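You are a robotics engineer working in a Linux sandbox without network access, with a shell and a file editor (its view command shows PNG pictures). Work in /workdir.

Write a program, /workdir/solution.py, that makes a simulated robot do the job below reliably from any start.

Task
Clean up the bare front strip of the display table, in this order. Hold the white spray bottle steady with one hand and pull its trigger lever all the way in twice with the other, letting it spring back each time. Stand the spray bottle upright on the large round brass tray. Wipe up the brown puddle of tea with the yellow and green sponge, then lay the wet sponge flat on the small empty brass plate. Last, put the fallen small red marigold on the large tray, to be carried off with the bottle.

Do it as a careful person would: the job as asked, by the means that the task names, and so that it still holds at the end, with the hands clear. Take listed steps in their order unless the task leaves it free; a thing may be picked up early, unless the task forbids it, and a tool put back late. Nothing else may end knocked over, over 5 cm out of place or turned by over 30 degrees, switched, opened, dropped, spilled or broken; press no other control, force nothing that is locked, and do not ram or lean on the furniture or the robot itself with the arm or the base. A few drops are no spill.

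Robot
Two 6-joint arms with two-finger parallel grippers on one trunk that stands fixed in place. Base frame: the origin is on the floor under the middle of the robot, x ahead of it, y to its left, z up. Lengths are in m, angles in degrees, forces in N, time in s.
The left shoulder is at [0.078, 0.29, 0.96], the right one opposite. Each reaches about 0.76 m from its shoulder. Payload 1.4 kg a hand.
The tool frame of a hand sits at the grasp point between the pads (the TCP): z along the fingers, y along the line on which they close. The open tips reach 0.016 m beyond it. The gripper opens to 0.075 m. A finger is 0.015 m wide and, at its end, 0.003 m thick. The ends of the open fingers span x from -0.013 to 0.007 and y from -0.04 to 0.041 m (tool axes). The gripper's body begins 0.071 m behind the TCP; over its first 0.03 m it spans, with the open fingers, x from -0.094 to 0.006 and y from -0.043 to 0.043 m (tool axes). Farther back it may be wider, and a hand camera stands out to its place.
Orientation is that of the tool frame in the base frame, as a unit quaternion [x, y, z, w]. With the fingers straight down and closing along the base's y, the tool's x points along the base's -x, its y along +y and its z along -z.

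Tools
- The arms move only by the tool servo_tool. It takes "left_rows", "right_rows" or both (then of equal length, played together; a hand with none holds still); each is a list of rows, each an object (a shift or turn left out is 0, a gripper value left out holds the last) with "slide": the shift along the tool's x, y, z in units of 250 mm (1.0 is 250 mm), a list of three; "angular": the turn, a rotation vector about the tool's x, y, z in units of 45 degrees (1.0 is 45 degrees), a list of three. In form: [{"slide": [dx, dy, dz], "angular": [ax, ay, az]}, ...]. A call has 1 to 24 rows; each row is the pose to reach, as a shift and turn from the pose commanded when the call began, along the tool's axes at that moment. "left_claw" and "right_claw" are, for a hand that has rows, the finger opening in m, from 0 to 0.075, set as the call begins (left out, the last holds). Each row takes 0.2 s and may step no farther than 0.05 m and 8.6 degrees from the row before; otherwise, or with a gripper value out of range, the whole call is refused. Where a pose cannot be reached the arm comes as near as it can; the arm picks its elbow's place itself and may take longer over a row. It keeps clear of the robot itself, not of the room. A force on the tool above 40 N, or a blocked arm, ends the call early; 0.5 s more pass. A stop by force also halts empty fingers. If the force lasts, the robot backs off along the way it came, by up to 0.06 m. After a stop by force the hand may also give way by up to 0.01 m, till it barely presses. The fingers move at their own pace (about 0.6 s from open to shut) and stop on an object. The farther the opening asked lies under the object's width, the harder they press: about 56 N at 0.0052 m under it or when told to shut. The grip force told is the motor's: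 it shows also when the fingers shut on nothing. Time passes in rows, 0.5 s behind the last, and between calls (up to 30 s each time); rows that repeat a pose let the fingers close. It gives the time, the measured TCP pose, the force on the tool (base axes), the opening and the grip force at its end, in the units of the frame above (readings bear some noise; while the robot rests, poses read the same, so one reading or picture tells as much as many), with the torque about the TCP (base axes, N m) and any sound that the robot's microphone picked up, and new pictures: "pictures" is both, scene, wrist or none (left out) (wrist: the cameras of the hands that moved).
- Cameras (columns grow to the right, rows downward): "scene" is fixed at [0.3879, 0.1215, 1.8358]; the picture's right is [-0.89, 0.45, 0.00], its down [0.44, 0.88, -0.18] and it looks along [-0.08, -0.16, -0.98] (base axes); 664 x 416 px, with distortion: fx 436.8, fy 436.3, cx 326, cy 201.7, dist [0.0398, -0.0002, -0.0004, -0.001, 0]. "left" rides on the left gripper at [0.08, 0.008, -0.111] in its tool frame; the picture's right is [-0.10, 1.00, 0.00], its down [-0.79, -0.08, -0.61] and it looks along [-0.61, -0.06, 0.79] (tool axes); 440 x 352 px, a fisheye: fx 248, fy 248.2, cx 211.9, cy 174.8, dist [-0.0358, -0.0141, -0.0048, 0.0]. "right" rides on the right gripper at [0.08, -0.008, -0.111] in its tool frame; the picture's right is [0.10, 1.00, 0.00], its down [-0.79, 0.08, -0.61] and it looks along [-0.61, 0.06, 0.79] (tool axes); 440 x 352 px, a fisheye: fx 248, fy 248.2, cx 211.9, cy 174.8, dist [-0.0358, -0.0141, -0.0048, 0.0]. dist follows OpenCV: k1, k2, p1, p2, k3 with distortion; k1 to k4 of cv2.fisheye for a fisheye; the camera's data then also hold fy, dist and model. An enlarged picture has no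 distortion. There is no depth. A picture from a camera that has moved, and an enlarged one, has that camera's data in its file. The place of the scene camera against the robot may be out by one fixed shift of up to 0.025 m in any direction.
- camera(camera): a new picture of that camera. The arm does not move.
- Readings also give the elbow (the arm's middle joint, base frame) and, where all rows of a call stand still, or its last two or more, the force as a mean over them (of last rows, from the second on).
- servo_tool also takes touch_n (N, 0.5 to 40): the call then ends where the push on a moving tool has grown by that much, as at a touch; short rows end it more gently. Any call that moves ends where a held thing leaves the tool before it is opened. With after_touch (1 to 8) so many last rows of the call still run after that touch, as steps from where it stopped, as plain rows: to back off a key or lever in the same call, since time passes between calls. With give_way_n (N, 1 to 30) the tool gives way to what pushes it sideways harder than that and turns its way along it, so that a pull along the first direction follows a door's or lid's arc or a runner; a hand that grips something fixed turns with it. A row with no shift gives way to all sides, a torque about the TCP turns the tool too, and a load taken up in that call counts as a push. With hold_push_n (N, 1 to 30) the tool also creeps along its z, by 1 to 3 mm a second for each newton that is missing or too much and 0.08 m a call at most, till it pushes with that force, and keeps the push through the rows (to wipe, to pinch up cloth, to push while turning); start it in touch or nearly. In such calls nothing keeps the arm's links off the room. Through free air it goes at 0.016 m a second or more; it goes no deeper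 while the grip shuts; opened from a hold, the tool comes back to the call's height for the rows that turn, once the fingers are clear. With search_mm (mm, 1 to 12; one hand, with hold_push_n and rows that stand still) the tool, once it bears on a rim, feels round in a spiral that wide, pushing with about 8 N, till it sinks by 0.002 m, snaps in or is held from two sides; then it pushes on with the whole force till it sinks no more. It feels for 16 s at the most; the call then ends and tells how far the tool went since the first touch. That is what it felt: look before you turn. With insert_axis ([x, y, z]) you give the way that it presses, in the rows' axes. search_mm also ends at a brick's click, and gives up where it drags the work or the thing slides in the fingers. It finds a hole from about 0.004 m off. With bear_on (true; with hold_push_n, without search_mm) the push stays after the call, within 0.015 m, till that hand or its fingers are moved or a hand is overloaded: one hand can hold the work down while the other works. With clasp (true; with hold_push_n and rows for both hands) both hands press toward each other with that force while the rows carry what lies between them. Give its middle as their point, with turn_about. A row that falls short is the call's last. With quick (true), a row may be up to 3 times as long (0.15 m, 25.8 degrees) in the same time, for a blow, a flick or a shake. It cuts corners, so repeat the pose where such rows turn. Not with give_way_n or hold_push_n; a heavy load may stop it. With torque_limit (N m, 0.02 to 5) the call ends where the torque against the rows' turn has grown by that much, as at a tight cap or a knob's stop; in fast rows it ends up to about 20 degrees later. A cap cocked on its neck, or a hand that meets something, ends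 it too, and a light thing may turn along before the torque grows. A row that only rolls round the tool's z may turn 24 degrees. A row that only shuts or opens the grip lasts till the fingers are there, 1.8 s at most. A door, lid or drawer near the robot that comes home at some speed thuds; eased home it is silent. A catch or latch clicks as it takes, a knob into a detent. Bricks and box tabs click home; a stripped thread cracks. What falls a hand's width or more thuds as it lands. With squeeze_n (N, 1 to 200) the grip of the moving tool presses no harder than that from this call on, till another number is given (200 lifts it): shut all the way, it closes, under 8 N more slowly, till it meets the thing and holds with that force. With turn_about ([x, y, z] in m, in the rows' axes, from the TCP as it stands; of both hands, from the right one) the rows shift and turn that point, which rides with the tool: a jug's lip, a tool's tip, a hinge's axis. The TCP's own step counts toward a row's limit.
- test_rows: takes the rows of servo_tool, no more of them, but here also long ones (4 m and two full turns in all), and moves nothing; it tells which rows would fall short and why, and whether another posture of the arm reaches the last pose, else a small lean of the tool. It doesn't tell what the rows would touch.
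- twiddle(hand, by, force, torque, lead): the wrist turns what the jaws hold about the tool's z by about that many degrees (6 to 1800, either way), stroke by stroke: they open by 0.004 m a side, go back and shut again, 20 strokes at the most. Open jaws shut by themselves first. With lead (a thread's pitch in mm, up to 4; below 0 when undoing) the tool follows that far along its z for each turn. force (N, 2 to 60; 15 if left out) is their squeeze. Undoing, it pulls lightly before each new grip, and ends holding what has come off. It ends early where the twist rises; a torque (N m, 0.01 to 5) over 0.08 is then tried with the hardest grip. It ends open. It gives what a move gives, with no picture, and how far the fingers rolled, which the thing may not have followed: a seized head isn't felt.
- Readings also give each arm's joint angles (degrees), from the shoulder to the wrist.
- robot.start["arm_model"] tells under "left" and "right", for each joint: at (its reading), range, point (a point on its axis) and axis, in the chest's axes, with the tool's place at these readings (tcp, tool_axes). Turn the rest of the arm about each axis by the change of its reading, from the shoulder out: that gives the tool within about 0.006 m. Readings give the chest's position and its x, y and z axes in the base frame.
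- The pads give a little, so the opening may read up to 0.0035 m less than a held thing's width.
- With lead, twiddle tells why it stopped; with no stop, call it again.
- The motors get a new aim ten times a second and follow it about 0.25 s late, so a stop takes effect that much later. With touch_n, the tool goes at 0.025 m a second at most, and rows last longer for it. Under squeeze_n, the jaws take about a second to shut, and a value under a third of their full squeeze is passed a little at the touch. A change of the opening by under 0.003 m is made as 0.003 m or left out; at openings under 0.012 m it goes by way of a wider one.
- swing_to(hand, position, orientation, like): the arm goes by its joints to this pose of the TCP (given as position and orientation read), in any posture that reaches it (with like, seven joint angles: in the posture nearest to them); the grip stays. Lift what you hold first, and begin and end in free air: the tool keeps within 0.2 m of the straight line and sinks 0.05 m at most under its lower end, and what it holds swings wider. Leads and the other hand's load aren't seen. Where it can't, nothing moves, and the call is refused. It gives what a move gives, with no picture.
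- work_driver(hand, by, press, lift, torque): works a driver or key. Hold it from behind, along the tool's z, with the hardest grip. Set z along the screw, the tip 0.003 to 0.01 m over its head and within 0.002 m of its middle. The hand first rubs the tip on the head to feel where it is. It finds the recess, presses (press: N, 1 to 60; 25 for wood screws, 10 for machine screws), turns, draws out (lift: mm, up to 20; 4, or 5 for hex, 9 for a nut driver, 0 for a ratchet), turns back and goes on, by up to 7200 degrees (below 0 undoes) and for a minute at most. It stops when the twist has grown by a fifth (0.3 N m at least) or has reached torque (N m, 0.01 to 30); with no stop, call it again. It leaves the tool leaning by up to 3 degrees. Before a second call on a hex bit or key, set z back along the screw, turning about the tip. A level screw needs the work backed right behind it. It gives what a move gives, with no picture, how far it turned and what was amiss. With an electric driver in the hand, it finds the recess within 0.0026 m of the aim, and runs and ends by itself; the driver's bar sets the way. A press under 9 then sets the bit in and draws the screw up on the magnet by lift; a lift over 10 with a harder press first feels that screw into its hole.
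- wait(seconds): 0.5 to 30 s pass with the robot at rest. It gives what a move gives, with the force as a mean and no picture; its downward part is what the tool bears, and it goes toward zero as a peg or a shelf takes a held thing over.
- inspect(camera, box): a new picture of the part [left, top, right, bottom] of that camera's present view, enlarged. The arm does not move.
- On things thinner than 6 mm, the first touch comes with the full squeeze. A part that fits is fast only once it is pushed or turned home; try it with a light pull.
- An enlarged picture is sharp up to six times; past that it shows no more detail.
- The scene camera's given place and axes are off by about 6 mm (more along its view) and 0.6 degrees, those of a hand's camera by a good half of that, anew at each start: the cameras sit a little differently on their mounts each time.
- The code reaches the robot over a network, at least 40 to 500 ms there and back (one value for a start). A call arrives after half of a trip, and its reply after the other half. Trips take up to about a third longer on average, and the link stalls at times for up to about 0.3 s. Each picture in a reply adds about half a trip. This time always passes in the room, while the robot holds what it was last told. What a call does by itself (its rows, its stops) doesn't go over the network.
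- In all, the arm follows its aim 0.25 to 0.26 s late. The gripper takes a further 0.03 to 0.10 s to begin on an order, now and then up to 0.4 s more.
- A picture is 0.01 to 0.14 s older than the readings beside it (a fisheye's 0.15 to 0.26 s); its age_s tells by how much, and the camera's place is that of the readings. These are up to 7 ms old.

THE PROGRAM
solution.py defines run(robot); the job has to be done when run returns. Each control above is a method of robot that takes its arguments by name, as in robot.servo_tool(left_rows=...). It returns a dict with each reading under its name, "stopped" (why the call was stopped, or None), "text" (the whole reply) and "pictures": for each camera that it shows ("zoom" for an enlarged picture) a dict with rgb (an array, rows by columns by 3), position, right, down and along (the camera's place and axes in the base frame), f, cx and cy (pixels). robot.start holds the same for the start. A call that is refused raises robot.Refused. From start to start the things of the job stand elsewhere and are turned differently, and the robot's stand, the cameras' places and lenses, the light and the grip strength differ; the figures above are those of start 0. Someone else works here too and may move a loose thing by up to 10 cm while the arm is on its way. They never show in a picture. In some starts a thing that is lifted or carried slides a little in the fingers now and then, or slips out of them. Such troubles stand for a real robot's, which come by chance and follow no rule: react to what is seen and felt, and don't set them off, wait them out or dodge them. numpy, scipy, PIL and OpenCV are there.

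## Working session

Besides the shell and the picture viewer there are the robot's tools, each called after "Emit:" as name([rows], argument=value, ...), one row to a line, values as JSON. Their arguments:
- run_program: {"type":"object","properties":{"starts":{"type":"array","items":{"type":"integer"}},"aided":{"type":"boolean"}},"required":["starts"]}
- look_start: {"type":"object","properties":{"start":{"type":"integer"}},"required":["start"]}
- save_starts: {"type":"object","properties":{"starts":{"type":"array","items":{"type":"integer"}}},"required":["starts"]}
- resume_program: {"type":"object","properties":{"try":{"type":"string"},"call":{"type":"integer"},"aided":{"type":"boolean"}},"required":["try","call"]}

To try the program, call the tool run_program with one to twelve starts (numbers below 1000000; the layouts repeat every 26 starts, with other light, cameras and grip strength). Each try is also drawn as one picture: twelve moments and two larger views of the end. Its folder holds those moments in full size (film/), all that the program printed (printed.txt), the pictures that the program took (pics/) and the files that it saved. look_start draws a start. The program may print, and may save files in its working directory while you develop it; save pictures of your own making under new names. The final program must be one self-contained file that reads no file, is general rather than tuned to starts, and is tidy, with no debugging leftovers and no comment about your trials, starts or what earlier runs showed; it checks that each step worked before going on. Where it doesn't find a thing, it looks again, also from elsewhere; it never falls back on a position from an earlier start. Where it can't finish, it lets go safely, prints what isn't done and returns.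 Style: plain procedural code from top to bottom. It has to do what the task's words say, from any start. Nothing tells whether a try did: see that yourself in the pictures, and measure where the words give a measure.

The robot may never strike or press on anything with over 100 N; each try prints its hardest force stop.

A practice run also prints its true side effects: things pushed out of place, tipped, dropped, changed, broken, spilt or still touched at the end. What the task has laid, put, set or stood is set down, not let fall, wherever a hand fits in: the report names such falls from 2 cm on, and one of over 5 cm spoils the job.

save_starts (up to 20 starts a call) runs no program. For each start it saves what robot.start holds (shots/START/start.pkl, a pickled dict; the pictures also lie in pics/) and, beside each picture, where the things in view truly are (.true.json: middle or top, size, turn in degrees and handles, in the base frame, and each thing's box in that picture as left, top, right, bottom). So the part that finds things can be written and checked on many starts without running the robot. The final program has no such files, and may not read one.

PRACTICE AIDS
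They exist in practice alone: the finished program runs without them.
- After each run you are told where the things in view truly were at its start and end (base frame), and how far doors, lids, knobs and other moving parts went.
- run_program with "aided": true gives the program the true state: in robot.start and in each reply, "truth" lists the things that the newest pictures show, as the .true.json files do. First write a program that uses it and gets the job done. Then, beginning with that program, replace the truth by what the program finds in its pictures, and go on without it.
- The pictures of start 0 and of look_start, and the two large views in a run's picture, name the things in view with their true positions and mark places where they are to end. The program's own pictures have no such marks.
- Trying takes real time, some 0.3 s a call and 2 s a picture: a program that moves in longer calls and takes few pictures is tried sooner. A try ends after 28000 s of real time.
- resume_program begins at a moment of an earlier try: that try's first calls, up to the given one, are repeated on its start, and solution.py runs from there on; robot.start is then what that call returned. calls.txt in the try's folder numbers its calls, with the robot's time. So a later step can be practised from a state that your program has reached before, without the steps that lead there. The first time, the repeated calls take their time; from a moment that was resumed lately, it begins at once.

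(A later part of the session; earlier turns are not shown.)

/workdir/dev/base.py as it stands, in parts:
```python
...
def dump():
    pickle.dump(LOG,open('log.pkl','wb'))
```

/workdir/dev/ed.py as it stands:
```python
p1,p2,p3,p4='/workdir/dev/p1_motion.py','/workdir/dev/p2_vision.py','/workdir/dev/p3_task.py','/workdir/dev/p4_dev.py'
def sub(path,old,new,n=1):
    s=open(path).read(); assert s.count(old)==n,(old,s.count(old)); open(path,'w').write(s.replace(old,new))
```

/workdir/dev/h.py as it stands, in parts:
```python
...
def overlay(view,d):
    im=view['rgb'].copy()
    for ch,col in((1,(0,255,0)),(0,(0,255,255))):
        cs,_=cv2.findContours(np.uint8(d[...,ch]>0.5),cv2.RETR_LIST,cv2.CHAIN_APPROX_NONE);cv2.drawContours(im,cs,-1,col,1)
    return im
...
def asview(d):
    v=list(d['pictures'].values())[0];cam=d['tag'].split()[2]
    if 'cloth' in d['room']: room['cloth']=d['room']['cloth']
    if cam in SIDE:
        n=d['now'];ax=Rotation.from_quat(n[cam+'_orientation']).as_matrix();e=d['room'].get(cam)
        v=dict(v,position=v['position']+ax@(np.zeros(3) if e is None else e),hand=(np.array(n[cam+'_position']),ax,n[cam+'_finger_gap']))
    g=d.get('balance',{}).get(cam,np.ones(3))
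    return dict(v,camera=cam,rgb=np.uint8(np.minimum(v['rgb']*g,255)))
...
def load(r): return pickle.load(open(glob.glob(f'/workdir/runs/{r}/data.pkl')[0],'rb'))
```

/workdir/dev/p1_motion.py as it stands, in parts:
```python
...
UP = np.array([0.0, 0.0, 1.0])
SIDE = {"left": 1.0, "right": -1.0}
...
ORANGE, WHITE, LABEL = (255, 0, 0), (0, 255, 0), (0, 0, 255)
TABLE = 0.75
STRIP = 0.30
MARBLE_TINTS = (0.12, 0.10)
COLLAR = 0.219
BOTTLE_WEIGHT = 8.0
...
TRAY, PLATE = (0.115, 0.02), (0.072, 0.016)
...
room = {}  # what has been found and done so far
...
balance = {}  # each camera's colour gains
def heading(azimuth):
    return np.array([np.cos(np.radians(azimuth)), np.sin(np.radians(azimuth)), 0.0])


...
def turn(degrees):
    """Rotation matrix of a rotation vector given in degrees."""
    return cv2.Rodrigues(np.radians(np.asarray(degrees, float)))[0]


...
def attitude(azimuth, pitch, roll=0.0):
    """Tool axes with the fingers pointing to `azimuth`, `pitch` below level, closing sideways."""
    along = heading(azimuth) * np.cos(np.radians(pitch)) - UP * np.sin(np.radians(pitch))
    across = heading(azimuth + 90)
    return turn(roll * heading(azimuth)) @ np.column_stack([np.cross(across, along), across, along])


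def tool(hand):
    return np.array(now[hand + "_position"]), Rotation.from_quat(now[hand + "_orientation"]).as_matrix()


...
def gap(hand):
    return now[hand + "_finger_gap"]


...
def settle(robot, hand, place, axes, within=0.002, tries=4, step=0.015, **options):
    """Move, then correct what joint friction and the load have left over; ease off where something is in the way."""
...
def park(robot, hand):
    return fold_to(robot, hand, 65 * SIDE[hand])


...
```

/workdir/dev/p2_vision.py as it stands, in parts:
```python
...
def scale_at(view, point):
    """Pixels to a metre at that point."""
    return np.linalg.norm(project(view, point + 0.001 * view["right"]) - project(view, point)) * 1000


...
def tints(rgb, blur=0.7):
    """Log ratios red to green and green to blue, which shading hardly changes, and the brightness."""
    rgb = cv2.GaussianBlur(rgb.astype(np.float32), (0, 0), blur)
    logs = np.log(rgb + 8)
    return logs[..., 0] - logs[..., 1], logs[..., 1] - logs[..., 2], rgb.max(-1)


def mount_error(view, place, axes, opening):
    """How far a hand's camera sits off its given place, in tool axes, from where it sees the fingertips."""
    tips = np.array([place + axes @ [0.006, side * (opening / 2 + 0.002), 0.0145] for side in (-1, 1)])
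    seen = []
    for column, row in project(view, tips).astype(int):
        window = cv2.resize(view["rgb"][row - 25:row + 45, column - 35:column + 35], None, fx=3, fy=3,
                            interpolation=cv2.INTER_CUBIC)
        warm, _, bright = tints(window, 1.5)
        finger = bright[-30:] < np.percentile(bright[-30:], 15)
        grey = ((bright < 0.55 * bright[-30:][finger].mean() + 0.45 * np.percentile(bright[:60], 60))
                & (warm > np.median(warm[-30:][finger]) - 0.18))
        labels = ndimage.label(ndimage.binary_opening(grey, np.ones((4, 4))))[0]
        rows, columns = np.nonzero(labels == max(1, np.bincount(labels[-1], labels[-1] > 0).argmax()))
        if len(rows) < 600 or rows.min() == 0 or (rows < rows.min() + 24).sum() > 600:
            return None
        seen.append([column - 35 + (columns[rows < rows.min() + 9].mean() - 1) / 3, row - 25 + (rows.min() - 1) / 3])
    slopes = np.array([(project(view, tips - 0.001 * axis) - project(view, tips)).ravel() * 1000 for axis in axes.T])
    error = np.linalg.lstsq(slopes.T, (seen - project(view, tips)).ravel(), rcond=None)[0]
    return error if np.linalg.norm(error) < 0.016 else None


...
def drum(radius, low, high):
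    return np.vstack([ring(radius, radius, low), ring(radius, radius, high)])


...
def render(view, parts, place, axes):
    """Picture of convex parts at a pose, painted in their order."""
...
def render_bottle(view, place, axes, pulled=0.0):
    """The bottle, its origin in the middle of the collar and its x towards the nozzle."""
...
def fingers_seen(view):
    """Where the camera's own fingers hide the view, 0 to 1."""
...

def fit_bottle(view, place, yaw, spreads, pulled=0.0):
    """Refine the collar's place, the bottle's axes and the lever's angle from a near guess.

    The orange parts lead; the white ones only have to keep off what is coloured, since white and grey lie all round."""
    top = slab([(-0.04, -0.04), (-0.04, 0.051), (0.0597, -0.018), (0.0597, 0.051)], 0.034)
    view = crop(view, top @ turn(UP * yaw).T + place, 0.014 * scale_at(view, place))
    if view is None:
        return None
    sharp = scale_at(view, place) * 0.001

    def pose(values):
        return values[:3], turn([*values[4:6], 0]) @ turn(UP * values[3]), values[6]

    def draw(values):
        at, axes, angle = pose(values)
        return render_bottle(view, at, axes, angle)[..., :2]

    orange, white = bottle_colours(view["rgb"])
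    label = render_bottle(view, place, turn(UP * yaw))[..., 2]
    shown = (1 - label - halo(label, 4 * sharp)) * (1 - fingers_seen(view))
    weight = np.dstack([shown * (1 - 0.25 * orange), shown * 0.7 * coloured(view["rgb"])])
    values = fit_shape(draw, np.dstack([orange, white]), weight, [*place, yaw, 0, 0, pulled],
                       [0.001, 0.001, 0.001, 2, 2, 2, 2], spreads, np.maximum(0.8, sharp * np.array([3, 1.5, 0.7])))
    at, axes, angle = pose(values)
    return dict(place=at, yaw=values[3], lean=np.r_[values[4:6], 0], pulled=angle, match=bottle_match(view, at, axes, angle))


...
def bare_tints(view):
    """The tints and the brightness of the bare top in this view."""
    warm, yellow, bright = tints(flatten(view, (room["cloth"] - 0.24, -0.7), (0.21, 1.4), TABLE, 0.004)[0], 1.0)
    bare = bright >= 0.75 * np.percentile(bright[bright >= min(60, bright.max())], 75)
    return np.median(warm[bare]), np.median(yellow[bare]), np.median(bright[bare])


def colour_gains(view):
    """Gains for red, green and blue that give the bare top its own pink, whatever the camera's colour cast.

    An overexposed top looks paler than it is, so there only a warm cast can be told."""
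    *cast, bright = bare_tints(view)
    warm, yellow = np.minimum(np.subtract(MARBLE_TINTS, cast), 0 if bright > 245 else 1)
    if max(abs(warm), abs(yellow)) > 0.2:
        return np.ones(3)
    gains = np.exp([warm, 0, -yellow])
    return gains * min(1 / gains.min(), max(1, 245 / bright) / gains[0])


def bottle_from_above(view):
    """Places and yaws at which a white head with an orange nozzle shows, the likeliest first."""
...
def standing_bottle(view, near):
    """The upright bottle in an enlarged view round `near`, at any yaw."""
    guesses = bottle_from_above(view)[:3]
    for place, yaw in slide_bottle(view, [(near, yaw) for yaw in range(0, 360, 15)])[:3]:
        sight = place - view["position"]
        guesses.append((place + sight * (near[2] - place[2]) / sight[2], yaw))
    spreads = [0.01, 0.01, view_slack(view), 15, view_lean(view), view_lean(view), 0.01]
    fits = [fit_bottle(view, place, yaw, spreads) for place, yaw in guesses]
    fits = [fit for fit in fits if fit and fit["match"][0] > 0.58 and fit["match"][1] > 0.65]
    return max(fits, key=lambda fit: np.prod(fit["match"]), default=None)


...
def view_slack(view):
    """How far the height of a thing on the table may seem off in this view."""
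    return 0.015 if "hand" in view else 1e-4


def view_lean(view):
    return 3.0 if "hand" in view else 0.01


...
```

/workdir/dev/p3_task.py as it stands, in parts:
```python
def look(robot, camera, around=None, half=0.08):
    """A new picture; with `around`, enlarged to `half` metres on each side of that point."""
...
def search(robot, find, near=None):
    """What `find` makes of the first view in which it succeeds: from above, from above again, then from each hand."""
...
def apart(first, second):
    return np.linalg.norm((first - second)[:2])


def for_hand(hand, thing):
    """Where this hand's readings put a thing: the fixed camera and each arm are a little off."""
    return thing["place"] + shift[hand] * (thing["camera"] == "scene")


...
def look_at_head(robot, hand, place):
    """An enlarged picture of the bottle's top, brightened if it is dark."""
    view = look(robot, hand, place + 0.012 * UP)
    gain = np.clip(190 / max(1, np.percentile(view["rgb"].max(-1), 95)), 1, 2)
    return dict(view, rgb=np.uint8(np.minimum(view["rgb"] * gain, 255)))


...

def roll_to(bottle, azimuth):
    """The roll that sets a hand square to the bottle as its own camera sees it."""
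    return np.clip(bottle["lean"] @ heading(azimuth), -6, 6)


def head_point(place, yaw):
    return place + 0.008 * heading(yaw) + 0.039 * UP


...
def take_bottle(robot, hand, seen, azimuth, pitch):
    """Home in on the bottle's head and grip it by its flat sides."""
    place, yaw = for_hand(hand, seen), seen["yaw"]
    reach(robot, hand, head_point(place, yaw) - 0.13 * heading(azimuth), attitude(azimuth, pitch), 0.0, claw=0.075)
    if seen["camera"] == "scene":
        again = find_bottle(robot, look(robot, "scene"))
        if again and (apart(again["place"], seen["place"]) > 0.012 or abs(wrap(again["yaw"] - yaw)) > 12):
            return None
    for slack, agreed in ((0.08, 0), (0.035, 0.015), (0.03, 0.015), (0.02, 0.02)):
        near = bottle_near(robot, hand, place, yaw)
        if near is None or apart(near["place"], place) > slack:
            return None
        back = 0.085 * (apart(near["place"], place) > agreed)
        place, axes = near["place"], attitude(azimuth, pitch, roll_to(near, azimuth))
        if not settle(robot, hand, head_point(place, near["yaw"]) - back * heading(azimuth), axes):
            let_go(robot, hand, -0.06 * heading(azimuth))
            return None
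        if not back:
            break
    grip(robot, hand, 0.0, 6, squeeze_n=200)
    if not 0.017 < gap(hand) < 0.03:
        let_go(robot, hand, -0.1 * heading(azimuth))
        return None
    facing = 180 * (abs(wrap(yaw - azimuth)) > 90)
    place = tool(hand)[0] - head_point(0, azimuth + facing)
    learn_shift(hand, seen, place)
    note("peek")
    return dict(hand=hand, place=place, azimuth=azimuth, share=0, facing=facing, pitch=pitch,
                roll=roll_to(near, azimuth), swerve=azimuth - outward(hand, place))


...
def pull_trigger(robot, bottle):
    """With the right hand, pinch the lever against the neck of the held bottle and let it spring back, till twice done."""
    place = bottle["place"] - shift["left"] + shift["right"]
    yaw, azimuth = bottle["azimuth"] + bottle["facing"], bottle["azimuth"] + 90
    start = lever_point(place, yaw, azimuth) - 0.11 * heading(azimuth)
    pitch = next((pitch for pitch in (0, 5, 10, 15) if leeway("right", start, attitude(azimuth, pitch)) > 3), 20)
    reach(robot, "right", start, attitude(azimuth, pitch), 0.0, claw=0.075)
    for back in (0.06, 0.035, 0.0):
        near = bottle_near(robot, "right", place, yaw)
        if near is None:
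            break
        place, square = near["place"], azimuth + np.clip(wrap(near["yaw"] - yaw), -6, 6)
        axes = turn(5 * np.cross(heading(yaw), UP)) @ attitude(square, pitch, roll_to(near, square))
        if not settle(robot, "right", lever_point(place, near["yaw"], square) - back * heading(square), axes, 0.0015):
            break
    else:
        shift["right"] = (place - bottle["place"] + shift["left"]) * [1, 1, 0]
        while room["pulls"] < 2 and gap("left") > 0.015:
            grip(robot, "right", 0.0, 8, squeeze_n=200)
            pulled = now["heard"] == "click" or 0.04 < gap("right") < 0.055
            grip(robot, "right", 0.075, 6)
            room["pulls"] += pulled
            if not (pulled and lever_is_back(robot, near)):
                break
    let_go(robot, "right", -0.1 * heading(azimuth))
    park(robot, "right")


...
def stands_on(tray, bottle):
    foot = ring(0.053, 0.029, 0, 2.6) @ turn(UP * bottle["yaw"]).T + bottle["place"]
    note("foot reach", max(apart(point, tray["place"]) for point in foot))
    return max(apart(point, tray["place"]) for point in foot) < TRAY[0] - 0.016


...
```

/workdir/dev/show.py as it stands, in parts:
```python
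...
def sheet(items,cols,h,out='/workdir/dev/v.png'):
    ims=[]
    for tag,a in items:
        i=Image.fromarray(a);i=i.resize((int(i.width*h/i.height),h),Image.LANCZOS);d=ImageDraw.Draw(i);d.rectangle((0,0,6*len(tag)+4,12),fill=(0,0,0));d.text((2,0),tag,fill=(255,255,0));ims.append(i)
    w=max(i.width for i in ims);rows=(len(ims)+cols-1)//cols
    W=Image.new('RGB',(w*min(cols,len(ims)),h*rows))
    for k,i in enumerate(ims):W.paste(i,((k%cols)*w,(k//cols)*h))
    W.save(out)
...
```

```bash
cd /workdir && cp dev/p2_vision.py dev/p2_before.py && cat dev/t35.py && cat > dev/t52.py <<'EOF'
# tints of the bottle's white in logged wrist close-ups, and logged leans
exec(open('/workdir/dev/h.py').read())
from multiprocessing import Pool
def job(r):
    log=open(f'/workdir/runs/{r}/log.txt').read();out=[];D=load(r)
    F=re.findall(r'(\d+) look<\S+ camera (left|right).*\n   # bottle_near \w+ \{place=\[(.*?)\] yaw=(\S+) lean=\[(.*?)\] match=\((\S+) (\S+)\)',log)
    for n,hand,p,yaw,lean,m0,m1 in F:
        d=next((d for d in D if d['tag'].startswith(f'{int(n)+1} inspect')),None)
        if d is None or float(m0)<0.5: continue
        v=asview(d);p=np.array(p.split(),float);lean=np.array(lean.split(),float)
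        ax=turn([*lean,0])@turn(UP*float(yaw))
        w=render_bottle(v,p,ax)[...,1]*(1-fingers_seen(v))*render(v,[(drum(0.06,-0.05,0.06),WHITE)],p,np.eye(3))[...,1]>0.99
        a,b,c=tints(v['rgb']);w&=(c>60)&(c<250)
        if w.sum()<50: continue
        out.append((r,int(n),hand,p,float(yaw),lean,float(m0),float(m1),np.median(a[w]),np.median(b[w]),np.median(c[w])))
    return out
if __name__=='__main__':
    R=[]
    with Pool(2) as P:
        for o in P.map(job,[r.split('/')[-2] for r in sorted(glob.glob('/workdir/runs/0[234][0-9]*/data.pkl'))]): R+=o
    pickle.dump(R,open('/workdir/dev/t52.pkl','wb'))
    for hand in SIDE:
        A=np.array([(np.linalg.norm(r[5]),*r[6:]) for r in R if r[2]==hand and '1009' not in r[0]]);print(hand,len(A));print(np.percentile(A,[0,2,10,50,90,98,100],axis=0))
    for r in R:
        if (np.linalg.norm(r[5])>9 or r[8]+r[9]>0.17) and '1009' not in r[0]: print(*r[:3],r[5],np.array(r[6:]))
    print([ (round(r[8],2),round(r[9],2)) for r in R if '1009' in r[0]][:8])
EOF
time python3 dev/t52.py
```

```text
# standing_bottle on logged close-ups: per run the first, one on the tray, and all that don't show the bottle
exec(open('/workdir/dev/h.py').read())
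from multiprocessing import Pool
def job(r):
    D=load(r);out=[];T=None;done=[]
    for d in D:
        if ' camera ' in d['tag']: T=next((t for t in d['truth'] or [] if t['name']=='spray bottle'),T)
        if 'inspect' not in d['tag'] or 'find_bottle' not in d['tag'] or T is None or T.get('tilt',0)>5: continue
        v=asview(d);h,w=v['rgb'].shape[:2]
        ray=v['along']+v['right']*((w-1)/2-v['cx'])/v['f']+v['down']*((h-1)/2-v['cy'])/v['f']
        g=v['position']+ray*(TABLE+COLLAR-0.03-v['position'][2])/ray[2]+0.03*UP
        p=np.array(T['centre']);key=(v['camera'],*np.round(g[:2]/0.05),*np.round(p[:2]/0.1))
        if key in done or np.linalg.norm(g)>2: continue
        done.append(key);t0=time.process_time();f=standing_bottle(v,g)
        out.append((r[:3]+r[9:],d['tag'].split()[0],v['camera'],np.linalg.norm((g-p)[:2]),f and np.linalg.norm((f['place']-p)[:2]),f and wrap(f['yaw']-T['yaw']-180),f and f['match'],time.process_time()-t0))
    return out
R=[]
with Pool(2) as P:
    for o in P.map(job,[r.split('/')[-2] for r in sorted(glob.glob(f'/workdir/runs/{sys.argv[1]}_*/data.pkl'))]): R+=o
good=[r for r in R if r[6] and r[4]<0.04 and abs(r[5])<12]
print(len(R),len(good),np.percentile([(*r[6],abs(r[5]),r[7]) for r in good],[0,2,10,50,100],axis=0).T)
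print('wrong',[r for r in R if r[6] and r not in good])
print('missed',[(*r[:3],round(r[3],2)) for r in R if not r[6] and r[3]<0.13])
left 247
[[  0.28   0.75   0.33  -0.02  -0.03 158.97]
 [  0.94   0.78   0.45   0.01  -0.02 173.27]
 [  1.7    0.81   0.6    0.02   0.01 198.09]
 [  5.73   0.89   0.81   0.05   0.03 218.89]
 [ 11.13   0.93   0.95   0.07   0.06 235.04]
 [ 15.7    0.95   0.98   0.11   0.07 240.55]
 [ 18.52   0.96   0.98   0.12   0.14 243.44]]
right 383
[[  0.36   0.73   0.28  -0.01  -0.02  99.59]
 [  0.97   0.77   0.33   0.02   0.   118.88]
 [  2.2    0.82   0.45   0.04   0.02 147.34]
 [  6.     0.87   0.6    0.05   0.04 176.11]
 [  8.81   0.91   0.72   0.08   0.06 205.43]
 [ 10.86   0.93   0.96   0.09   0.08 229.06]
 [ 12.52   0.94   0.98   0.12   0.09 243.67]]
021_start109 13 left [11.   3.7] [  0.84   0.63   0.04   0.03 219.94]
021_start111 27 right [ 9.8 -2.5] [  0.81   0.61   0.03   0.02 180.83]
021_start14 28 right [  6.8 -10.4] [  0.77   0.57   0.05   0.04 180.49]
021_start14 32 right [ 5.9 -8.7] [  0.8    0.61   0.05   0.04 173.69]
021_start14 36 right [ 6.  -6.8] [  0.75   0.5    0.05   0.04 148.36]
022_start115 17 left [ -9.3 -12. ] [  0.79   0.67   0.07   0.05 235.77]
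022_start115 33 left [ -9.6 -12.4] [  0.79   0.68   0.06   0.05 233.5 ]
022_start115 50 left [ -9.4 -12.9] [  0.78   0.66   0.07   0.05 235.71]
022_start115 67 left [ -9.4 -13.3] [  0.78   0.65   0.07   0.05 234.97]
022_start115 86 left [ -9.  -10.8] [  0.78   0.7    0.06   0.05 234.38]
022_start118 29 right [ 4.6 -8.3] [  0.82   0.54  -0.01  -0.02 166.93]
022_start118 33 right [ 5.6 -7.1] [  0.79   0.64   0.    -0.01 166.38]
022_start120 13 left [9.8 6.6] [  0.85   0.42   0.11   0.06 210.64]
022_start121 14 left [2.1 9.3] [  0.81   0.53   0.05   0.02 217.31]
023_start115 17 left [ -9.5 -12.7] [  0.79   0.66   0.07   0.05 235.67]
023_start115 22 left [ -9.5 -14.3] [  0.81   0.63   0.06   0.04 232.77]
023_start115 26 left [-11.  -14.9] [  0.76   0.6    0.08   0.07 173.57]
023_start115 48 left [ -9.7 -12.2] [  0.8    0.69   0.07   0.06 228.83]
023_start115 54 left [ -7.2 -12.8] [  0.75   0.65   0.06   0.05 233.76]
023_start122 14 left [5.7 9.6] [  0.85   0.6    0.04   0.07 227.17]
023_start123 13 left [ 6.7 -6.1] [  0.88   0.59   0.06   0.04 221.65]
023_start124 13 right [-8.4  5.7] [  0.87   0.57   0.07   0.06 186.82]
023_start127 13 left [11.9  2.6] [  0.85   0.61   0.05   0.03 199.31]
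024_start133 28 right [10.2  1.2] [  0.87   0.63   0.06   0.04 179.03]
024_start135 13 left [12.3  4.8] [  0.84   0.63   0.1    0.07 208.06]
024_start137 27 right [ 9.5 -1. ] [  0.85   0.52   0.08   0.05 182.22]
024_start137 33 right [10.4 -1.4] [  0.88   0.52   0.08   0.05 180.05]
024_start137 39 right [ 9.  -0.6] [  0.85   0.41   0.09   0.06 154.08]
024_start138 27 right [ 7.8 -6.7] [  0.84   0.56   0.07   0.07 201.05]
024_start138 34 right [ 5.2 -6.3] [  0.84   0.33   0.09   0.09 160.76]
026_start139 13 right [-8.6  6.1] [  0.86   0.55   0.07   0.03 209.51]
026_start144 29 right [ 3.7 -8.6] [  0.8    0.71   0.06   0.04 179.18]
026_start144 33 right [ 7.3 -9.2] [  0.8    0.61   0.06   0.04 170.02]
026_start144 37 right [ 5.5 -7.7] [  0.81   0.57   0.06   0.04 161.06]
026_start145 27 right [ 8.1 -5.2] [  0.85   0.72   0.03   0.03 211.  ]
026_start146 13 left [10.2  6.6] [  0.85   0.62   0.04   0.02 209.89]
026_start146 68 left [ 6.8 10.2] [  0.86   0.61   0.03   0.02 203.28]
026_start147 14 left [3.3 9.4] [  0.83   0.58   0.06   0.02 229.58]
026_start147 29 right [ 6.2 -7. ] [  0.85   0.67   0.07   0.05 200.9 ]
028_start141 27 right [11.7 -4. ] [  0.79   0.64   0.09   0.04 173.09]
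028_start151 27 right [9.4 0.5] [  0.82   0.43   0.09   0.05 157.  ]
029_start150 13 right [-10.1   5.5] [  0.84   0.6    0.08   0.05 209.22]
029_start150 39 left [-0.3 11.1] [  0.84   0.63   0.11   0.06 210.8 ]
029_start153 13 left [11.   2.8] [  0.86   0.68   0.03   0.02 215.64]
029_start165 13 right [-7.6  5.8] [  0.86   0.64   0.03   0.02 222.85]
029_start170 13 right [-10.1  -3.3] [  0.88   0.67   0.06   0.03 191.19]
029_start180 40 left [1.2 5.7] [  0.91   0.44   0.12   0.14 200.22]
029_start180 44 left [0.3 3.3] [  0.9    0.35   0.1    0.12 208.61]
029_start180 53 right [ 8.7 -6.4] [  0.83   0.68   0.09   0.05 157.59]
030_start161 13 left [11.5  2.6] [  0.86   0.67   0.04   0.01 213.27]
030_start163 49 right [ 9.  -3.1] [  0.88   0.7    0.05   0.05 188.93]
030_start163 53 right [ 9.3 -2.6] [  0.87   0.67   0.05   0.05 178.57]
030_start166 57 right [11.1 -5.8] [  0.78   0.7    0.07   0.07 163.31]
030_start167 14 left [-9.1 -7.7] [  0.85   0.85   0.05   0.04 168.13]
030_start168 29 right [ 7.5 -5.1] [  0.86   0.58   0.07   0.05 190.37]
031_start172 13 left [10.7  6.7] [  0.83   0.48   0.09   0.05 218.61]
031_start173 14 left [ 2.5 10.2] [  0.83   0.65   0.1    0.05 207.61]
031_start174 27 left [6.5 7.3] [  0.9    0.62   0.06   0.04 225.6 ]
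031_start176 13 right [-9.8  4.9] [  0.88   0.48   0.05   0.05 190.5 ]
031_start176 40 left [ 0.5 11.6] [  0.86   0.68   0.03   0.01 237.92]
031_start177 40 right [9.5 0.6] [  0.74   0.66   0.06   0.03 194.85]
031_start179 13 left [12.1  2.1] [  0.86   0.63   0.06   0.02 222.54]
032_start185 25 right [10.1  0.3] [  0.89   0.69   0.04   0.03 195.  ]
032_start187 13 left [11.8  3.8] [  0.85   0.62   0.11   0.04 205.67]
038_start243 13 right [-7.5  5.4] [  0.87   0.59   0.06   0.04 220.39]
038_start246 29 right [ 8.7 -7.3] [  0.86   0.67   0.07   0.02 188.13]
038_start246 33 right [ 7.5 -5.4] [  0.88   0.62   0.07   0.02 176.74]
038_start290 28 right [12.  -2.4] [  0.82   0.65   0.08   0.07 159.53]
038_start290 33 right [ 7.9 -0.6] [  0.83   0.4    0.09   0.08 203.23]
038_start290 37 right [ 6.8 -0.3] [  0.79   0.37   0.09   0.09 171.68]
039_start202 65 left [0.5 9. ] [  0.9    0.68   0.07   0.05 215.2 ]
039_start283 13 left [12.4  3.2] [  0.85   0.65   0.04   0.03 211.7 ]
039_start289 25 right [8.9 2.6] [  0.87   0.58   0.07   0.04 183.3 ]
[(np.float32(0.19), np.float32(0.11)), (np.float32(0.18), np.float32(0.11)), (np.float32(0.18), np.float32(0.1)), (np.float32(0.19), np.float32(0.11)), (np.float32(0.18), np.float32(0.11)), (np.float32(0.18), np.float32(0.12)), (np.float32(0.18), np.float32(0.11)), (np.float32(0.18), np.float32(0.11))]
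real	0m9.914s
user	0m10.672s
sys	0m5.647s
```

```bash
cd /workdir && cat > /tmp/e.py <<'EOF'
exec(open('/workdir/dev/ed.py').read())
sub(p1, '''MARBLE_TINTS = (0.12, 0.10)
''', '''MARBLE_TINTS, FINGER_TINTS, BOTTLE_TINTS = (0.12, 0.10), (0.05, 0.027), (0.04, 0.03)
''')
sub(p2, '''def fit_bottle(view, place, yaw, spreads, pulled=0.0):''', '''def whitened(view, place, yaw):
    """The view without the warm cast that the light round about gives the bottle's white."""
    warm, yellow, bright = tints(view["rgb"])
    white = render_bottle(view, place, turn(UP * yaw))[..., 1] * (1 - fingers_seen(view)) > 0.99
    white &= (bright > 110) & (bright < 250)
    if white.sum() < 50:
        return view
    cast = np.clip(np.subtract([np.median(warm[white]), np.median(yellow[white])], BOTTLE_TINTS), 0, 0.15)
    return amplified(view, np.exp([0, cast[0], cast.sum()]))


def fit_bottle(view, place, yaw, spreads, pulled=0.0):''')
sub(p2, '''    sharp = scale_at(view, place) * 0.001

    def pose(values):
        return values[:3], turn([*values[4:6], 0])''', '''    if "hand" in view:
        view = whitened(view, place, yaw)
    sharp = scale_at(view, place) * 0.001

    def pose(values):
        return values[:3], turn([*values[4:6], 0])''')
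sub(p2, '''def mount_error(view''', '''def amplified(view, gains):
    return dict(view, rgb=np.uint8(np.minimum(view["rgb"] * gains, 255)))


def mount_error(view''')
sub(p2, '''    """Gains for red, green and blue that give the bare top its own pink, whatever the camera's colour cast.

    An overexposed top looks paler than it is, so there only a warm cast can be told."""
    *cast, bright = bare_tints(view)
    warm, yellow = np.minimum(np.subtract(MARBLE_TINTS, cast), 0 if bright > 245 else 1)
''', '''    """Gains for red, green and blue that give a hand's fingers their own grey, or else the bare top its own pink.

    An overexposed top looks paler than it is, so there only a warm cast can be told."""
    *cast, bright = bare_tints(view)
    warm, yellow = np.minimum(np.subtract(MARBLE_TINTS, cast), 0 if bright > 245 else 1)
    if "hand" in view:
        fingers = ndimage.binary_erosion(fingers_seen(view) > 0.99, iterations=3)
        warm, yellow = np.subtract(FINGER_TINTS, [np.median(tint[fingers]) for tint in tints(view["rgb"], 1.5)[:2]])
''')
EOF
python3 /tmp/e.py; grep -n "np.uint8(np.minimum" dev/p2_vision.py dev/p3_task.py; grep -n -A12 "^def get_ready" dev/p3_task.py; grep -n -A8 "^def run" dev/p3_task.py
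cat > dev/t53.py <<'EOF'
exec(open('/workdir/dev/h.py').read())
OLD={};exec(open('/workdir/dev/p1_motion.py').read()+open('/workdir/dev/p2_before.py').read(),OLD)
from multiprocessing import Pool
R=pickle.load(open('/workdir/dev/t52.pkl','rb'))
runs=sorted({r[0] for r in R if '1009' not in r[0]})[::int(sys.argv[1])]
def lift(v):
    return amplified(v,np.clip(190/max(1,np.percentile(v['rgb'].max(-1),95)),1,2))
def job(run):
    D=load(run);out=[];rng=np.random.default_rng(1)
    for r in [r for r in R if r[0]==run][:5]:
        d=next(d for d in D if d['tag'].startswith(f'{r[1]+1} inspect'));v=asview(d)
        g=r[3]+rng.uniform(-1,1,3)*0.008;row=[]
        ray=(r[3]-v['position'])/np.linalg.norm(r[3]-v['position'])
        for gains in ([1,1,1],np.exp([0,-0.1,-0.16])):
            w=lift(amplified(v,gains))
            for fn in (OLD['bottle_from_hand'],bottle_from_hand):
                f=fn(w,g,r[4]);e=f['place']-r[3]
                row.append([1000*e@ray,1000*np.linalg.norm(e-(e@ray)*ray),np.linalg.norm(f['lean']),*f['match']])
        out.append((run,r[1],r[2],np.array(row)))
    return out
if __name__=='__main__':
    O=[]
    with Pool(2) as P:
        for o in P.map(job,runs): O+=o
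    A=np.array([o[3] for o in O]);print(len(A))
    for k,n in enumerate(('old','new','old warm','new warm')): print(n);print(np.percentile(A[:,k],[0,10,50,90,100],axis=0).T)
    for o in O:
        if abs(o[3][1,0]-o[3][0,0])>4 or o[3][1,1]>2: print(o[:3],o[3][0],o[3][1])
EOF
time python3 dev/t53.py 4
```

```text
dev/p2_vision.py:34:    return dict(view, rgb=np.uint8(np.minimum(view["rgb"] * gains, 255)))
dev/p3_task.py:16:    return dict(view, camera=camera, rgb=np.uint8(np.minimum(view["rgb"] * balance[camera], 255)))
dev/p3_task.py:76:    return dict(view, rgb=np.uint8(np.minimum(view["rgb"] * gain, 255)))
595:def get_ready(robot):
596-    """Clear the view, find the strip and learn each camera's colours."""
597-    for hand in SIDE:
598-        park(robot, hand)
599-    cloth = search(robot, find_cloth)
600-    if cloth:
601-        room["cloth"] = cloth["place"][0]
602-        views = dict(robot.start["pictures"], scene=look(robot, "scene"))
603-        balance.update({camera: colour_gains(view) for camera, view in views.items()})
604-    return cloth is not None
605-
606-
607-def stand_down(robot):
617:def run(robot):
618-    now.update(robot.start)
619-    room.update(pulls=0, bottle=None, puddle=None, dry=False, laid=0)
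620-    balance.update(dict.fromkeys(robot.start["pictures"], np.ones(3)))
621-    for hand in SIDE:
622-        aim[hand], shift[hand] = tool(hand), np.zeros(3)
623-        mount[hand] = mount_error(robot.start["pictures"][hand], *tool(hand), gap(hand))
624-    done = set()
625-    try:
130
old
[[-10.64  -1.47  -0.01   1.13  25.35]
 [  0.     0.03   0.09   0.51   2.28]
 [  0.36   2.3    5.86   8.79  13.58]
 [  0.8    0.84   0.88   0.92   0.95]
 [  0.31   0.5    0.66   0.9    0.98]]
new
[[-10.58  -1.06   0.24   2.1   25.35]
 [  0.     0.05   0.17   0.64   2.28]
 [  0.06   2.09   5.54   8.76  12.28]
 [  0.8    0.84   0.88   0.92   0.95]
 [  0.53   0.61   0.72   0.95   0.98]]
old warm
[[ -8.34  -1.68   8.5   61.57 114.65]
 [  0.14   0.53   1.69   7.39  37.22]
 [  0.39   4.8    9.28  17.    25.53]
 [  0.65   0.71   0.78   0.85   0.88]
 [  0.     0.     0.03   0.2    0.4 ]]
new warm
[[-12.07  -1.61   0.1    1.62  35.7 ]
 [  0.01   0.05   0.18   0.63  17.15]
 [  0.3    2.     5.64   8.9   12.56]
 [  0.72   0.84   0.88   0.92   0.94]
 [  0.52   0.6    0.7    0.93   0.97]]
('022_start116', 14, 'left') [25.35  2.28  6.27  0.86  0.96] [25.35  2.28  6.27  0.86  0.96]
('022_start120', 13, 'left') [-4.36  2.18 13.58  0.81  0.44] [ 2.17  0.12 12.03  0.86  0.78]
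('026_start141', 14, 'left') [-1.48  0.58  7.12  0.82  0.77] [4.03 0.68 7.63 0.83 0.94]
('029_start150', 13, 'right') [-2.    0.3  11.48  0.84  0.59] [ 3.23  0.55 11.34  0.86  0.8 ]
('029_start150', 39, 'left') [-3.34  0.33 11.37  0.84  0.63] [ 2.33  0.69 10.72  0.88  0.8 ]
real	1m20.180s
user	2m28.222s
sys	0m1.447s
```

```bash
cd /workdir && cat > /tmp/e.py <<'EOF'
exec(open('/workdir/dev/ed.py').read())
sub(p3, '''    return dict(view, camera=camera, rgb=np.uint8(np.minimum(view["rgb"] * balance[camera], 255)))''', '''    return amplified(dict(view, camera=camera), balance[camera])''')
sub(p3, '''    gain = np.clip(190 / max(1, np.percentile(view["rgb"].max(-1), 95)), 1, 2)
    return dict(view, rgb=np.uint8(np.minimum(view["rgb"] * gain, 255)))''', '''    return amplified(view, np.clip(190 / max(1, np.percentile(view["rgb"].max(-1), 95)), 1, 2))''')
sub(p3, '''    for hand in SIDE:
        park(robot, hand)
    cloth = search(robot, find_cloth)
    if cloth:
        room["cloth"] = cloth["place"][0]
        views = dict(robot.start["pictures"], scene=look(robot, "scene"))
''', '''    views = {hand: dict(robot.start["pictures"][hand], hand=(*tool(hand), gap(hand))) for hand in SIDE}
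    for hand in SIDE:
        park(robot, hand)
    cloth = search(robot, find_cloth)
    if cloth:
        room["cloth"], views["scene"] = cloth["place"][0], look(robot, "scene")
''')
EOF
python3 /tmp/e.py; cat runs/040_start1009/pics/094_zoom.json; ls runs/040_start1009/pics | grep png | tail -22 | tr '\n' ' '; tail -12 runs/040_start1009/calls.txt
cat > dev/t54.py <<'EOF'
exec(open('/workdir/dev/h.py').read())
from multiprocessing import Pool
def leanfit(v,g):
    f=standing_bottle(v,g)
    guesses=[(f['place'],f['yaw'])] if f else bottle_from_above(v)[:1]
    return f,fit_bottle(v,*guesses[0],[0.01,0.01,1e-4,15,8,8,0.01])
def centre(v):
    h,w=v['rgb'].shape[:2]
    ray=v['along']+v['right']*((w-1)/2-v['cx'])/v['f']+v['down']*((h-1)/2-v['cy'])/v['f']
    return v['position']+ray*(TABLE+COLLAR-0.03-v['position'][2])/ray[2]+0.03*UP
def job(r):
    D=load(r);T=None;last=None
    for d in D:
        if ' camera ' in d['tag']: T=next((t for t in d['truth'] or [] if t['name']=='spray bottle'),T)
        if 'inspect scene' in d['tag'] and 'find_bottle' in d['tag'] and T and T['centre'][2]>0.887 and T.get('tilt',0)<3:
            if np.linalg.norm((centre(asview(d))-T['centre'])[:2])<0.04: last=d
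    if last is None: return None
    v=asview(last);f,l=leanfit(v,centre(v))
    return f and (r,*f['match'],*l['match'],*l['lean'][:2],l['lean']@heading(l['yaw']),l['lean']@heading(l['yaw']+90))
if __name__=='__main__':
    room['cloth']=0.638
    for n in ('094','101','178','185','220','324','331','357'):
        try: v=json.load(open(f'/workdir/runs/040_start1009/pics/{n}_zoom.json'))
        except OSError: continue
        v={k:np.array(x) if isinstance(x,list) else x for k,x in v.items()}
        v['rgb']=cv2.imread(f'/workdir/runs/040_start1009/pics/{n}_zoom.png')[...,::-1].copy();v=amplified(v,[1.02,1,1.05])
        f,l=leanfit(v,centre(v));print(n,f and np.array(f['match']),l['place'],l['yaw'],l['lean'],np.array(l['match']))
    with Pool(2) as P: R=[o for o in P.map(job,[r.split('/')[-2] for r in sorted(glob.glob('/workdir/runs/0[3][0-9]*/data.pkl'))]) if o]
    A=np.array([r[1:] for r in R]);print(len(A));print(np.percentile(A,[0,10,50,90,100],axis=0))
EOF
time python3 dev/t54.py
```

```text
{"position": [0.3376, -0.0362, 1.8533], "right": [0.4949, -0.8689, 0.0], "down": [-0.8653, -0.4929, -0.0908], "along": [0.0789, 0.0449, -0.9959], "f": 1208.8, "cx": 580.3, "cy": 422.6, "age_s": 0.082}329_scene.png 330_scene.png 331_zoom.png 332_scene.png 333_zoom.png 334_scene.png 335_zoom.png 337_left.png 338_left.png 339_zoom.png 340_left.png 341_zoom.png 342_left.png 343_zoom.png 346_right.png 347_right.png 348_zoom.png 349_right.png 351_zoom.png 352_right.png 353_zoom.png 355_scene.png 315 422.8 s inspect
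316 427.7 s servo_tool
317 431.0 s servo_tool
318 431.2 s camera
319 431.9 s camera
320 432.1 s inspect
321 434.0 s camera
322 434.2 s inspect
323 435.8 s camera
324 436.0 s inspect
325 440.8 s servo_tool
326 441.0 s camera
094 None [0.47 0.25 0.97] 324.27353057003927 [-7.07 -8.8   0.  ] [0.9  0.97]
101 None [0.47 0.25 0.97] 324.26430810983015 [-7.03 -8.77  0.  ] [0.9  0.97]
178 None [0.47 0.25 0.97] 324.2532579182533 [-7.08 -8.8   0.  ] [0.9  0.97]
185 None [0.47 0.25 0.97] 324.2331304571065 [-7.09 -8.8   0.  ] [0.89 0.97]
220 None [0.47 0.25 0.97] 324.24710737363114 [-7.05 -8.79  0.  ] [0.9  0.97]
324 None [0.47 0.25 0.97] 324.25318442046375 [-7.1  -8.76  0.  ] [0.9  0.97]
331 None [0.47 0.25 0.97] 324.2574736609574 [-7.06 -8.77  0.  ] [0.9  0.97]
37
[[ 0.77  0.83  0.76  0.84 -1.5  -2.28 -1.91 -2.45]
 [ 0.79  0.9   0.79  0.9  -1.04 -1.65 -1.14 -1.5 ]
 [ 0.85  0.95  0.86  0.96  0.1  -0.15 -0.48 -0.68]
 [ 0.87  0.98  0.88  0.98  1.3   0.37  0.8   0.01]
 [ 0.89  0.99  0.91  0.98  1.79  1.18  1.2   0.38]]
real	0m58.873s
user	1m33.456s
sys	0m2.825s
```

```bash
cd /workdir && cat > /tmp/e.py <<'EOF'
exec(open('/workdir/dev/ed.py').read())
sub(p2, '''    """The upright bottle in an enlarged view round `near`, at any yaw."""''', '''    """The standing or leaning bottle in an enlarged view round `near`, at any yaw."""''')
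sub(p2, '''    spreads = [0.01, 0.01, view_slack(view), 15, view_lean(view), view_lean(view), 0.01]
    fits = [fit_bottle(view, place, yaw, spreads) for place, yaw in guesses]
''', '''    fits = [fit_bottle(view, place, yaw, [0.01, 0.01, view_slack(view), 15, 5, 5, 0.01]) for place, yaw in guesses]
''')
sub(p3, '''def roll_to(bottle, azimuth):
    """The roll that sets a hand square to the bottle as its own camera sees it."""
    return np.clip(bottle["lean"] @ heading(azimuth), -6, 6)
''', '''def leans(bottle):
    """Whether the bottle stands askew by more than the camera that saw it may err."""
    return np.linalg.norm(bottle["lean"]) > (4 if bottle["camera"] == "scene" else 12)


def roll_to(lean, azimuth):
    """The roll that sets a hand square to an upright thing that its own camera sees with this lean."""
    return np.clip(lean @ heading(azimuth), -6, 6)
''')
sub(p3, '''        place, axes = near["place"], attitude(azimuth, pitch, roll_to(near, azimuth))
        if not settle(robot, hand, head_point(place, near["yaw"]) - back * heading(azimuth), axes):''', '''        place, roll = near["place"], roll_to(near["lean"] - tilt, azimuth)
        head = place + turn(tilt) @ head_point(0, near["yaw"])
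        if not settle(robot, hand, head - back * heading(azimuth), attitude(azimuth, pitch, roll)):''')
sub(p3, '''    place, yaw = for_hand(hand, seen), seen["yaw"]
''', '''    place, yaw, tilt = for_hand(hand, seen), seen["yaw"], seen["lean"] * leans(seen)
''')
sub(p3, '''                roll=roll_to(near, azimuth), swerve''', '''                roll=roll, swerve''')
sub(p3, '''attitude(square, pitch, roll_to(near, square))''', '''attitude(square, pitch, roll_to(near["lean"], square))''')
sub(p3, '''    return max(apart(point, tray["place"]) for point in foot) < TRAY[0] - 0.016
''', '''    return not leans(bottle) and max(apart(point, tray["place"]) for point in foot) < TRAY[0] - 0.016
''')
EOF
python3 /tmp/e.py; grep -n "roll_to" dev/p3_task.py; sed -i 's/out.append((r\[:3\]+r\[9:\],d\[.tag.\].split()\[0\],v\[.camera.\],\(.*\),time.process_time()-t0))/out.append((r[:3]+r[9:],d["tag"].split()[0],v["camera"],\1,time.process_time()-t0,f and np.linalg.norm(f["lean"])))/; s/(\*r\[6\],abs(r\[5\]),r\[7\])/(*r[6],abs(r[5]),r[7],r[8])/' dev/t35.py; echo "print('leaning',[(*r[:3],round(r[8],1)) for r in good if r[8]>3])" >> dev/t35.py; time python3 dev/t35.py '03[0-9]'
```

```text
89:def roll_to(lean, azimuth):
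140:        place, roll = near["place"], roll_to(near["lean"] - tilt, azimuth)
242:        axes = turn(5 * np.cross(heading(yaw), UP)) @ attitude(square, pitch, roll_to(near["lean"], square))
133 109 [[0.63 0.67 0.77 0.86 0.91]
 [0.69 0.71 0.9  0.96 0.99]
 [0.   0.02 0.1  0.51 7.72]
 [1.21 1.29 1.44 1.72 2.45]
 [0.3  0.32 0.54 1.15 8.39]]
wrong [('031174', '95', 'left', np.float64(0.11537713546273168), np.float64(0.009022003958356917), np.float64(-107.94724232235518), (np.float32(0.70044667), np.float32(0.9370867)), 1.649624228999997, np.float64(29.517945445183827)), ('031174', '106', 'right', np.float64(0.6397198653896863), np.float64(0.7835445874619872), np.float64(-158.24523963882484), (np.float32(0.74473935), np.float32(0.8383935)), 1.27597892, np.float64(12.877356757667755)), ('038202', '9', 'scene', np.float64(0.07969875450990477), np.float64(0.22988558687502667), np.float64(-7.047580537615914), (np.float32(0.6466345), np.float32(0.96395063)), 1.8711847269999993, np.float64(12.021714244320519)), ('038202', '121', 'scene', np.float64(0.25158797141974387), np.float64(0.2892828996206869), np.float64(5.610451837648355), (np.float32(0.60434145), np.float32(0.8343544)), 1.66498729300001, np.float64(29.105698984416506))]
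missed [('039202', '9', 'scene', np.float64(0.08))]
leaning [('031174', '22', 'left', np.float64(3.5)), ('032187', '67', 'scene', np.float64(8.4)), ('032187', '69', 'scene', np.float64(8.3)), ('032187', '71', 'scene', np.float64(8.4)), ('032187', '82', 'left', np.float64(6.6)), ('038202', '61', 'left', np.float64(5.0)), ('039202', '60', 'left', np.float64(3.9))]
real	2m16.311s
user	3m50.525s
sys	0m4.556s
```

Emit:
save_starts(starts=[1009])

```text
shots/1009: start.pkl, pics/000_scene.true.json, pics/000_right.true.json, pics/000_left.true.json
```

```bash
cd /workdir && cat > dev/t55.py <<'EOF'
exec(open('/workdir/dev/h.py').read())
items=[]
for r,n in (('032_start187',67),('031_start174',95),('038_start202',9),('038_start202',121)):
    d=next(d for d in load(r) if d['tag'].startswith(f'{n} '));v=asview(d);h,w=v['rgb'].shape[:2]
    ray=v['along']+v['right']*((w-1)/2-v['cx'])/v['f']+v['down']*((h-1)/2-v['cy'])/v['f']
    g=v['position']+ray*(TABLE+COLLAR-0.03-v['position'][2])/ray[2]+0.03*UP
    f=standing_bottle(v,g);print(r,n,f)
    items.append((f'{r} {n}',overlay(v,render_bottle(v,f['place'],turn(f['lean'])@turn(UP*f['yaw'])))))
sheet(items,4,420)
EOF
python3 dev/t55.py; grep -n -A3 "^6[5-9] \|^7[01] " runs/032_start187/log.txt | cut -c1-170 | head -20
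```

```text
032_start187 67 {'place': array([0.47, 0.35, 0.97]), 'yaw': np.float64(160.85031465479358), 'lean': array([-2.39,  8.03,  0.  ]), 'pulled': np.float64(0.000715759354538043), 'match': (np.float32(0.6589687), np.float32(0.6916097))}
031_start174 95 {'place': array([0.51, 0.22, 0.95]), 'yaw': np.float64(30.05275767764482), 'lean': array([ 3.38, 29.32,  0.  ]), 'pulled': np.float64(1.952723722085774e-05), 'match': (np.float32(0.70044667), np.float32(0.9370867))}
038_start202 9 {'place': array([0.43, 0.12, 0.97]), 'yaw': np.float64(241.95241946238409), 'lean': array([10.16, -6.43,  0.  ]), 'pulled': np.float64(0.0), 'match': (np.float32(0.6466345), np.float32(0.96395063))}
038_start202 121 {'place': array([0.43, 0.01, 0.97]), 'yaw': np.float64(151.61045183764836), 'lean': array([ 7.97, 27.99,  0.  ]), 'pulled': np.float64(-8.008075587027962e-05), 'match': (np.float32(0.60434145), np.float32(0.8343544))}
73:65 look<search camera scene T:spray [0.456, 0.368, 0.889] y-26.0 t0 z0.754 trig -0.0
74:66 look<find_bottle camera scene T:spray [0.456, 0.368, 0.889] y-26.0 t0 z0.754 trig -0.0
75-   # candidate None
76:68 look<find_bottle camera scene T:spray [0.456, 0.368, 0.889] y-26.0 t0 z0.754 trig -0.0
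77-   # candidate None
78:70 look<find_bottle camera scene T:spray [0.456, 0.368, 0.889] y-26.0 t0 z0.754 trig -0.0
79-   # candidate None
80-   # search <lambda> scene None
81-72 look<search camera scene T:spray [0.456, 0.368, 0.889] y-26.0 t0 z0.754 trig -0.0
```

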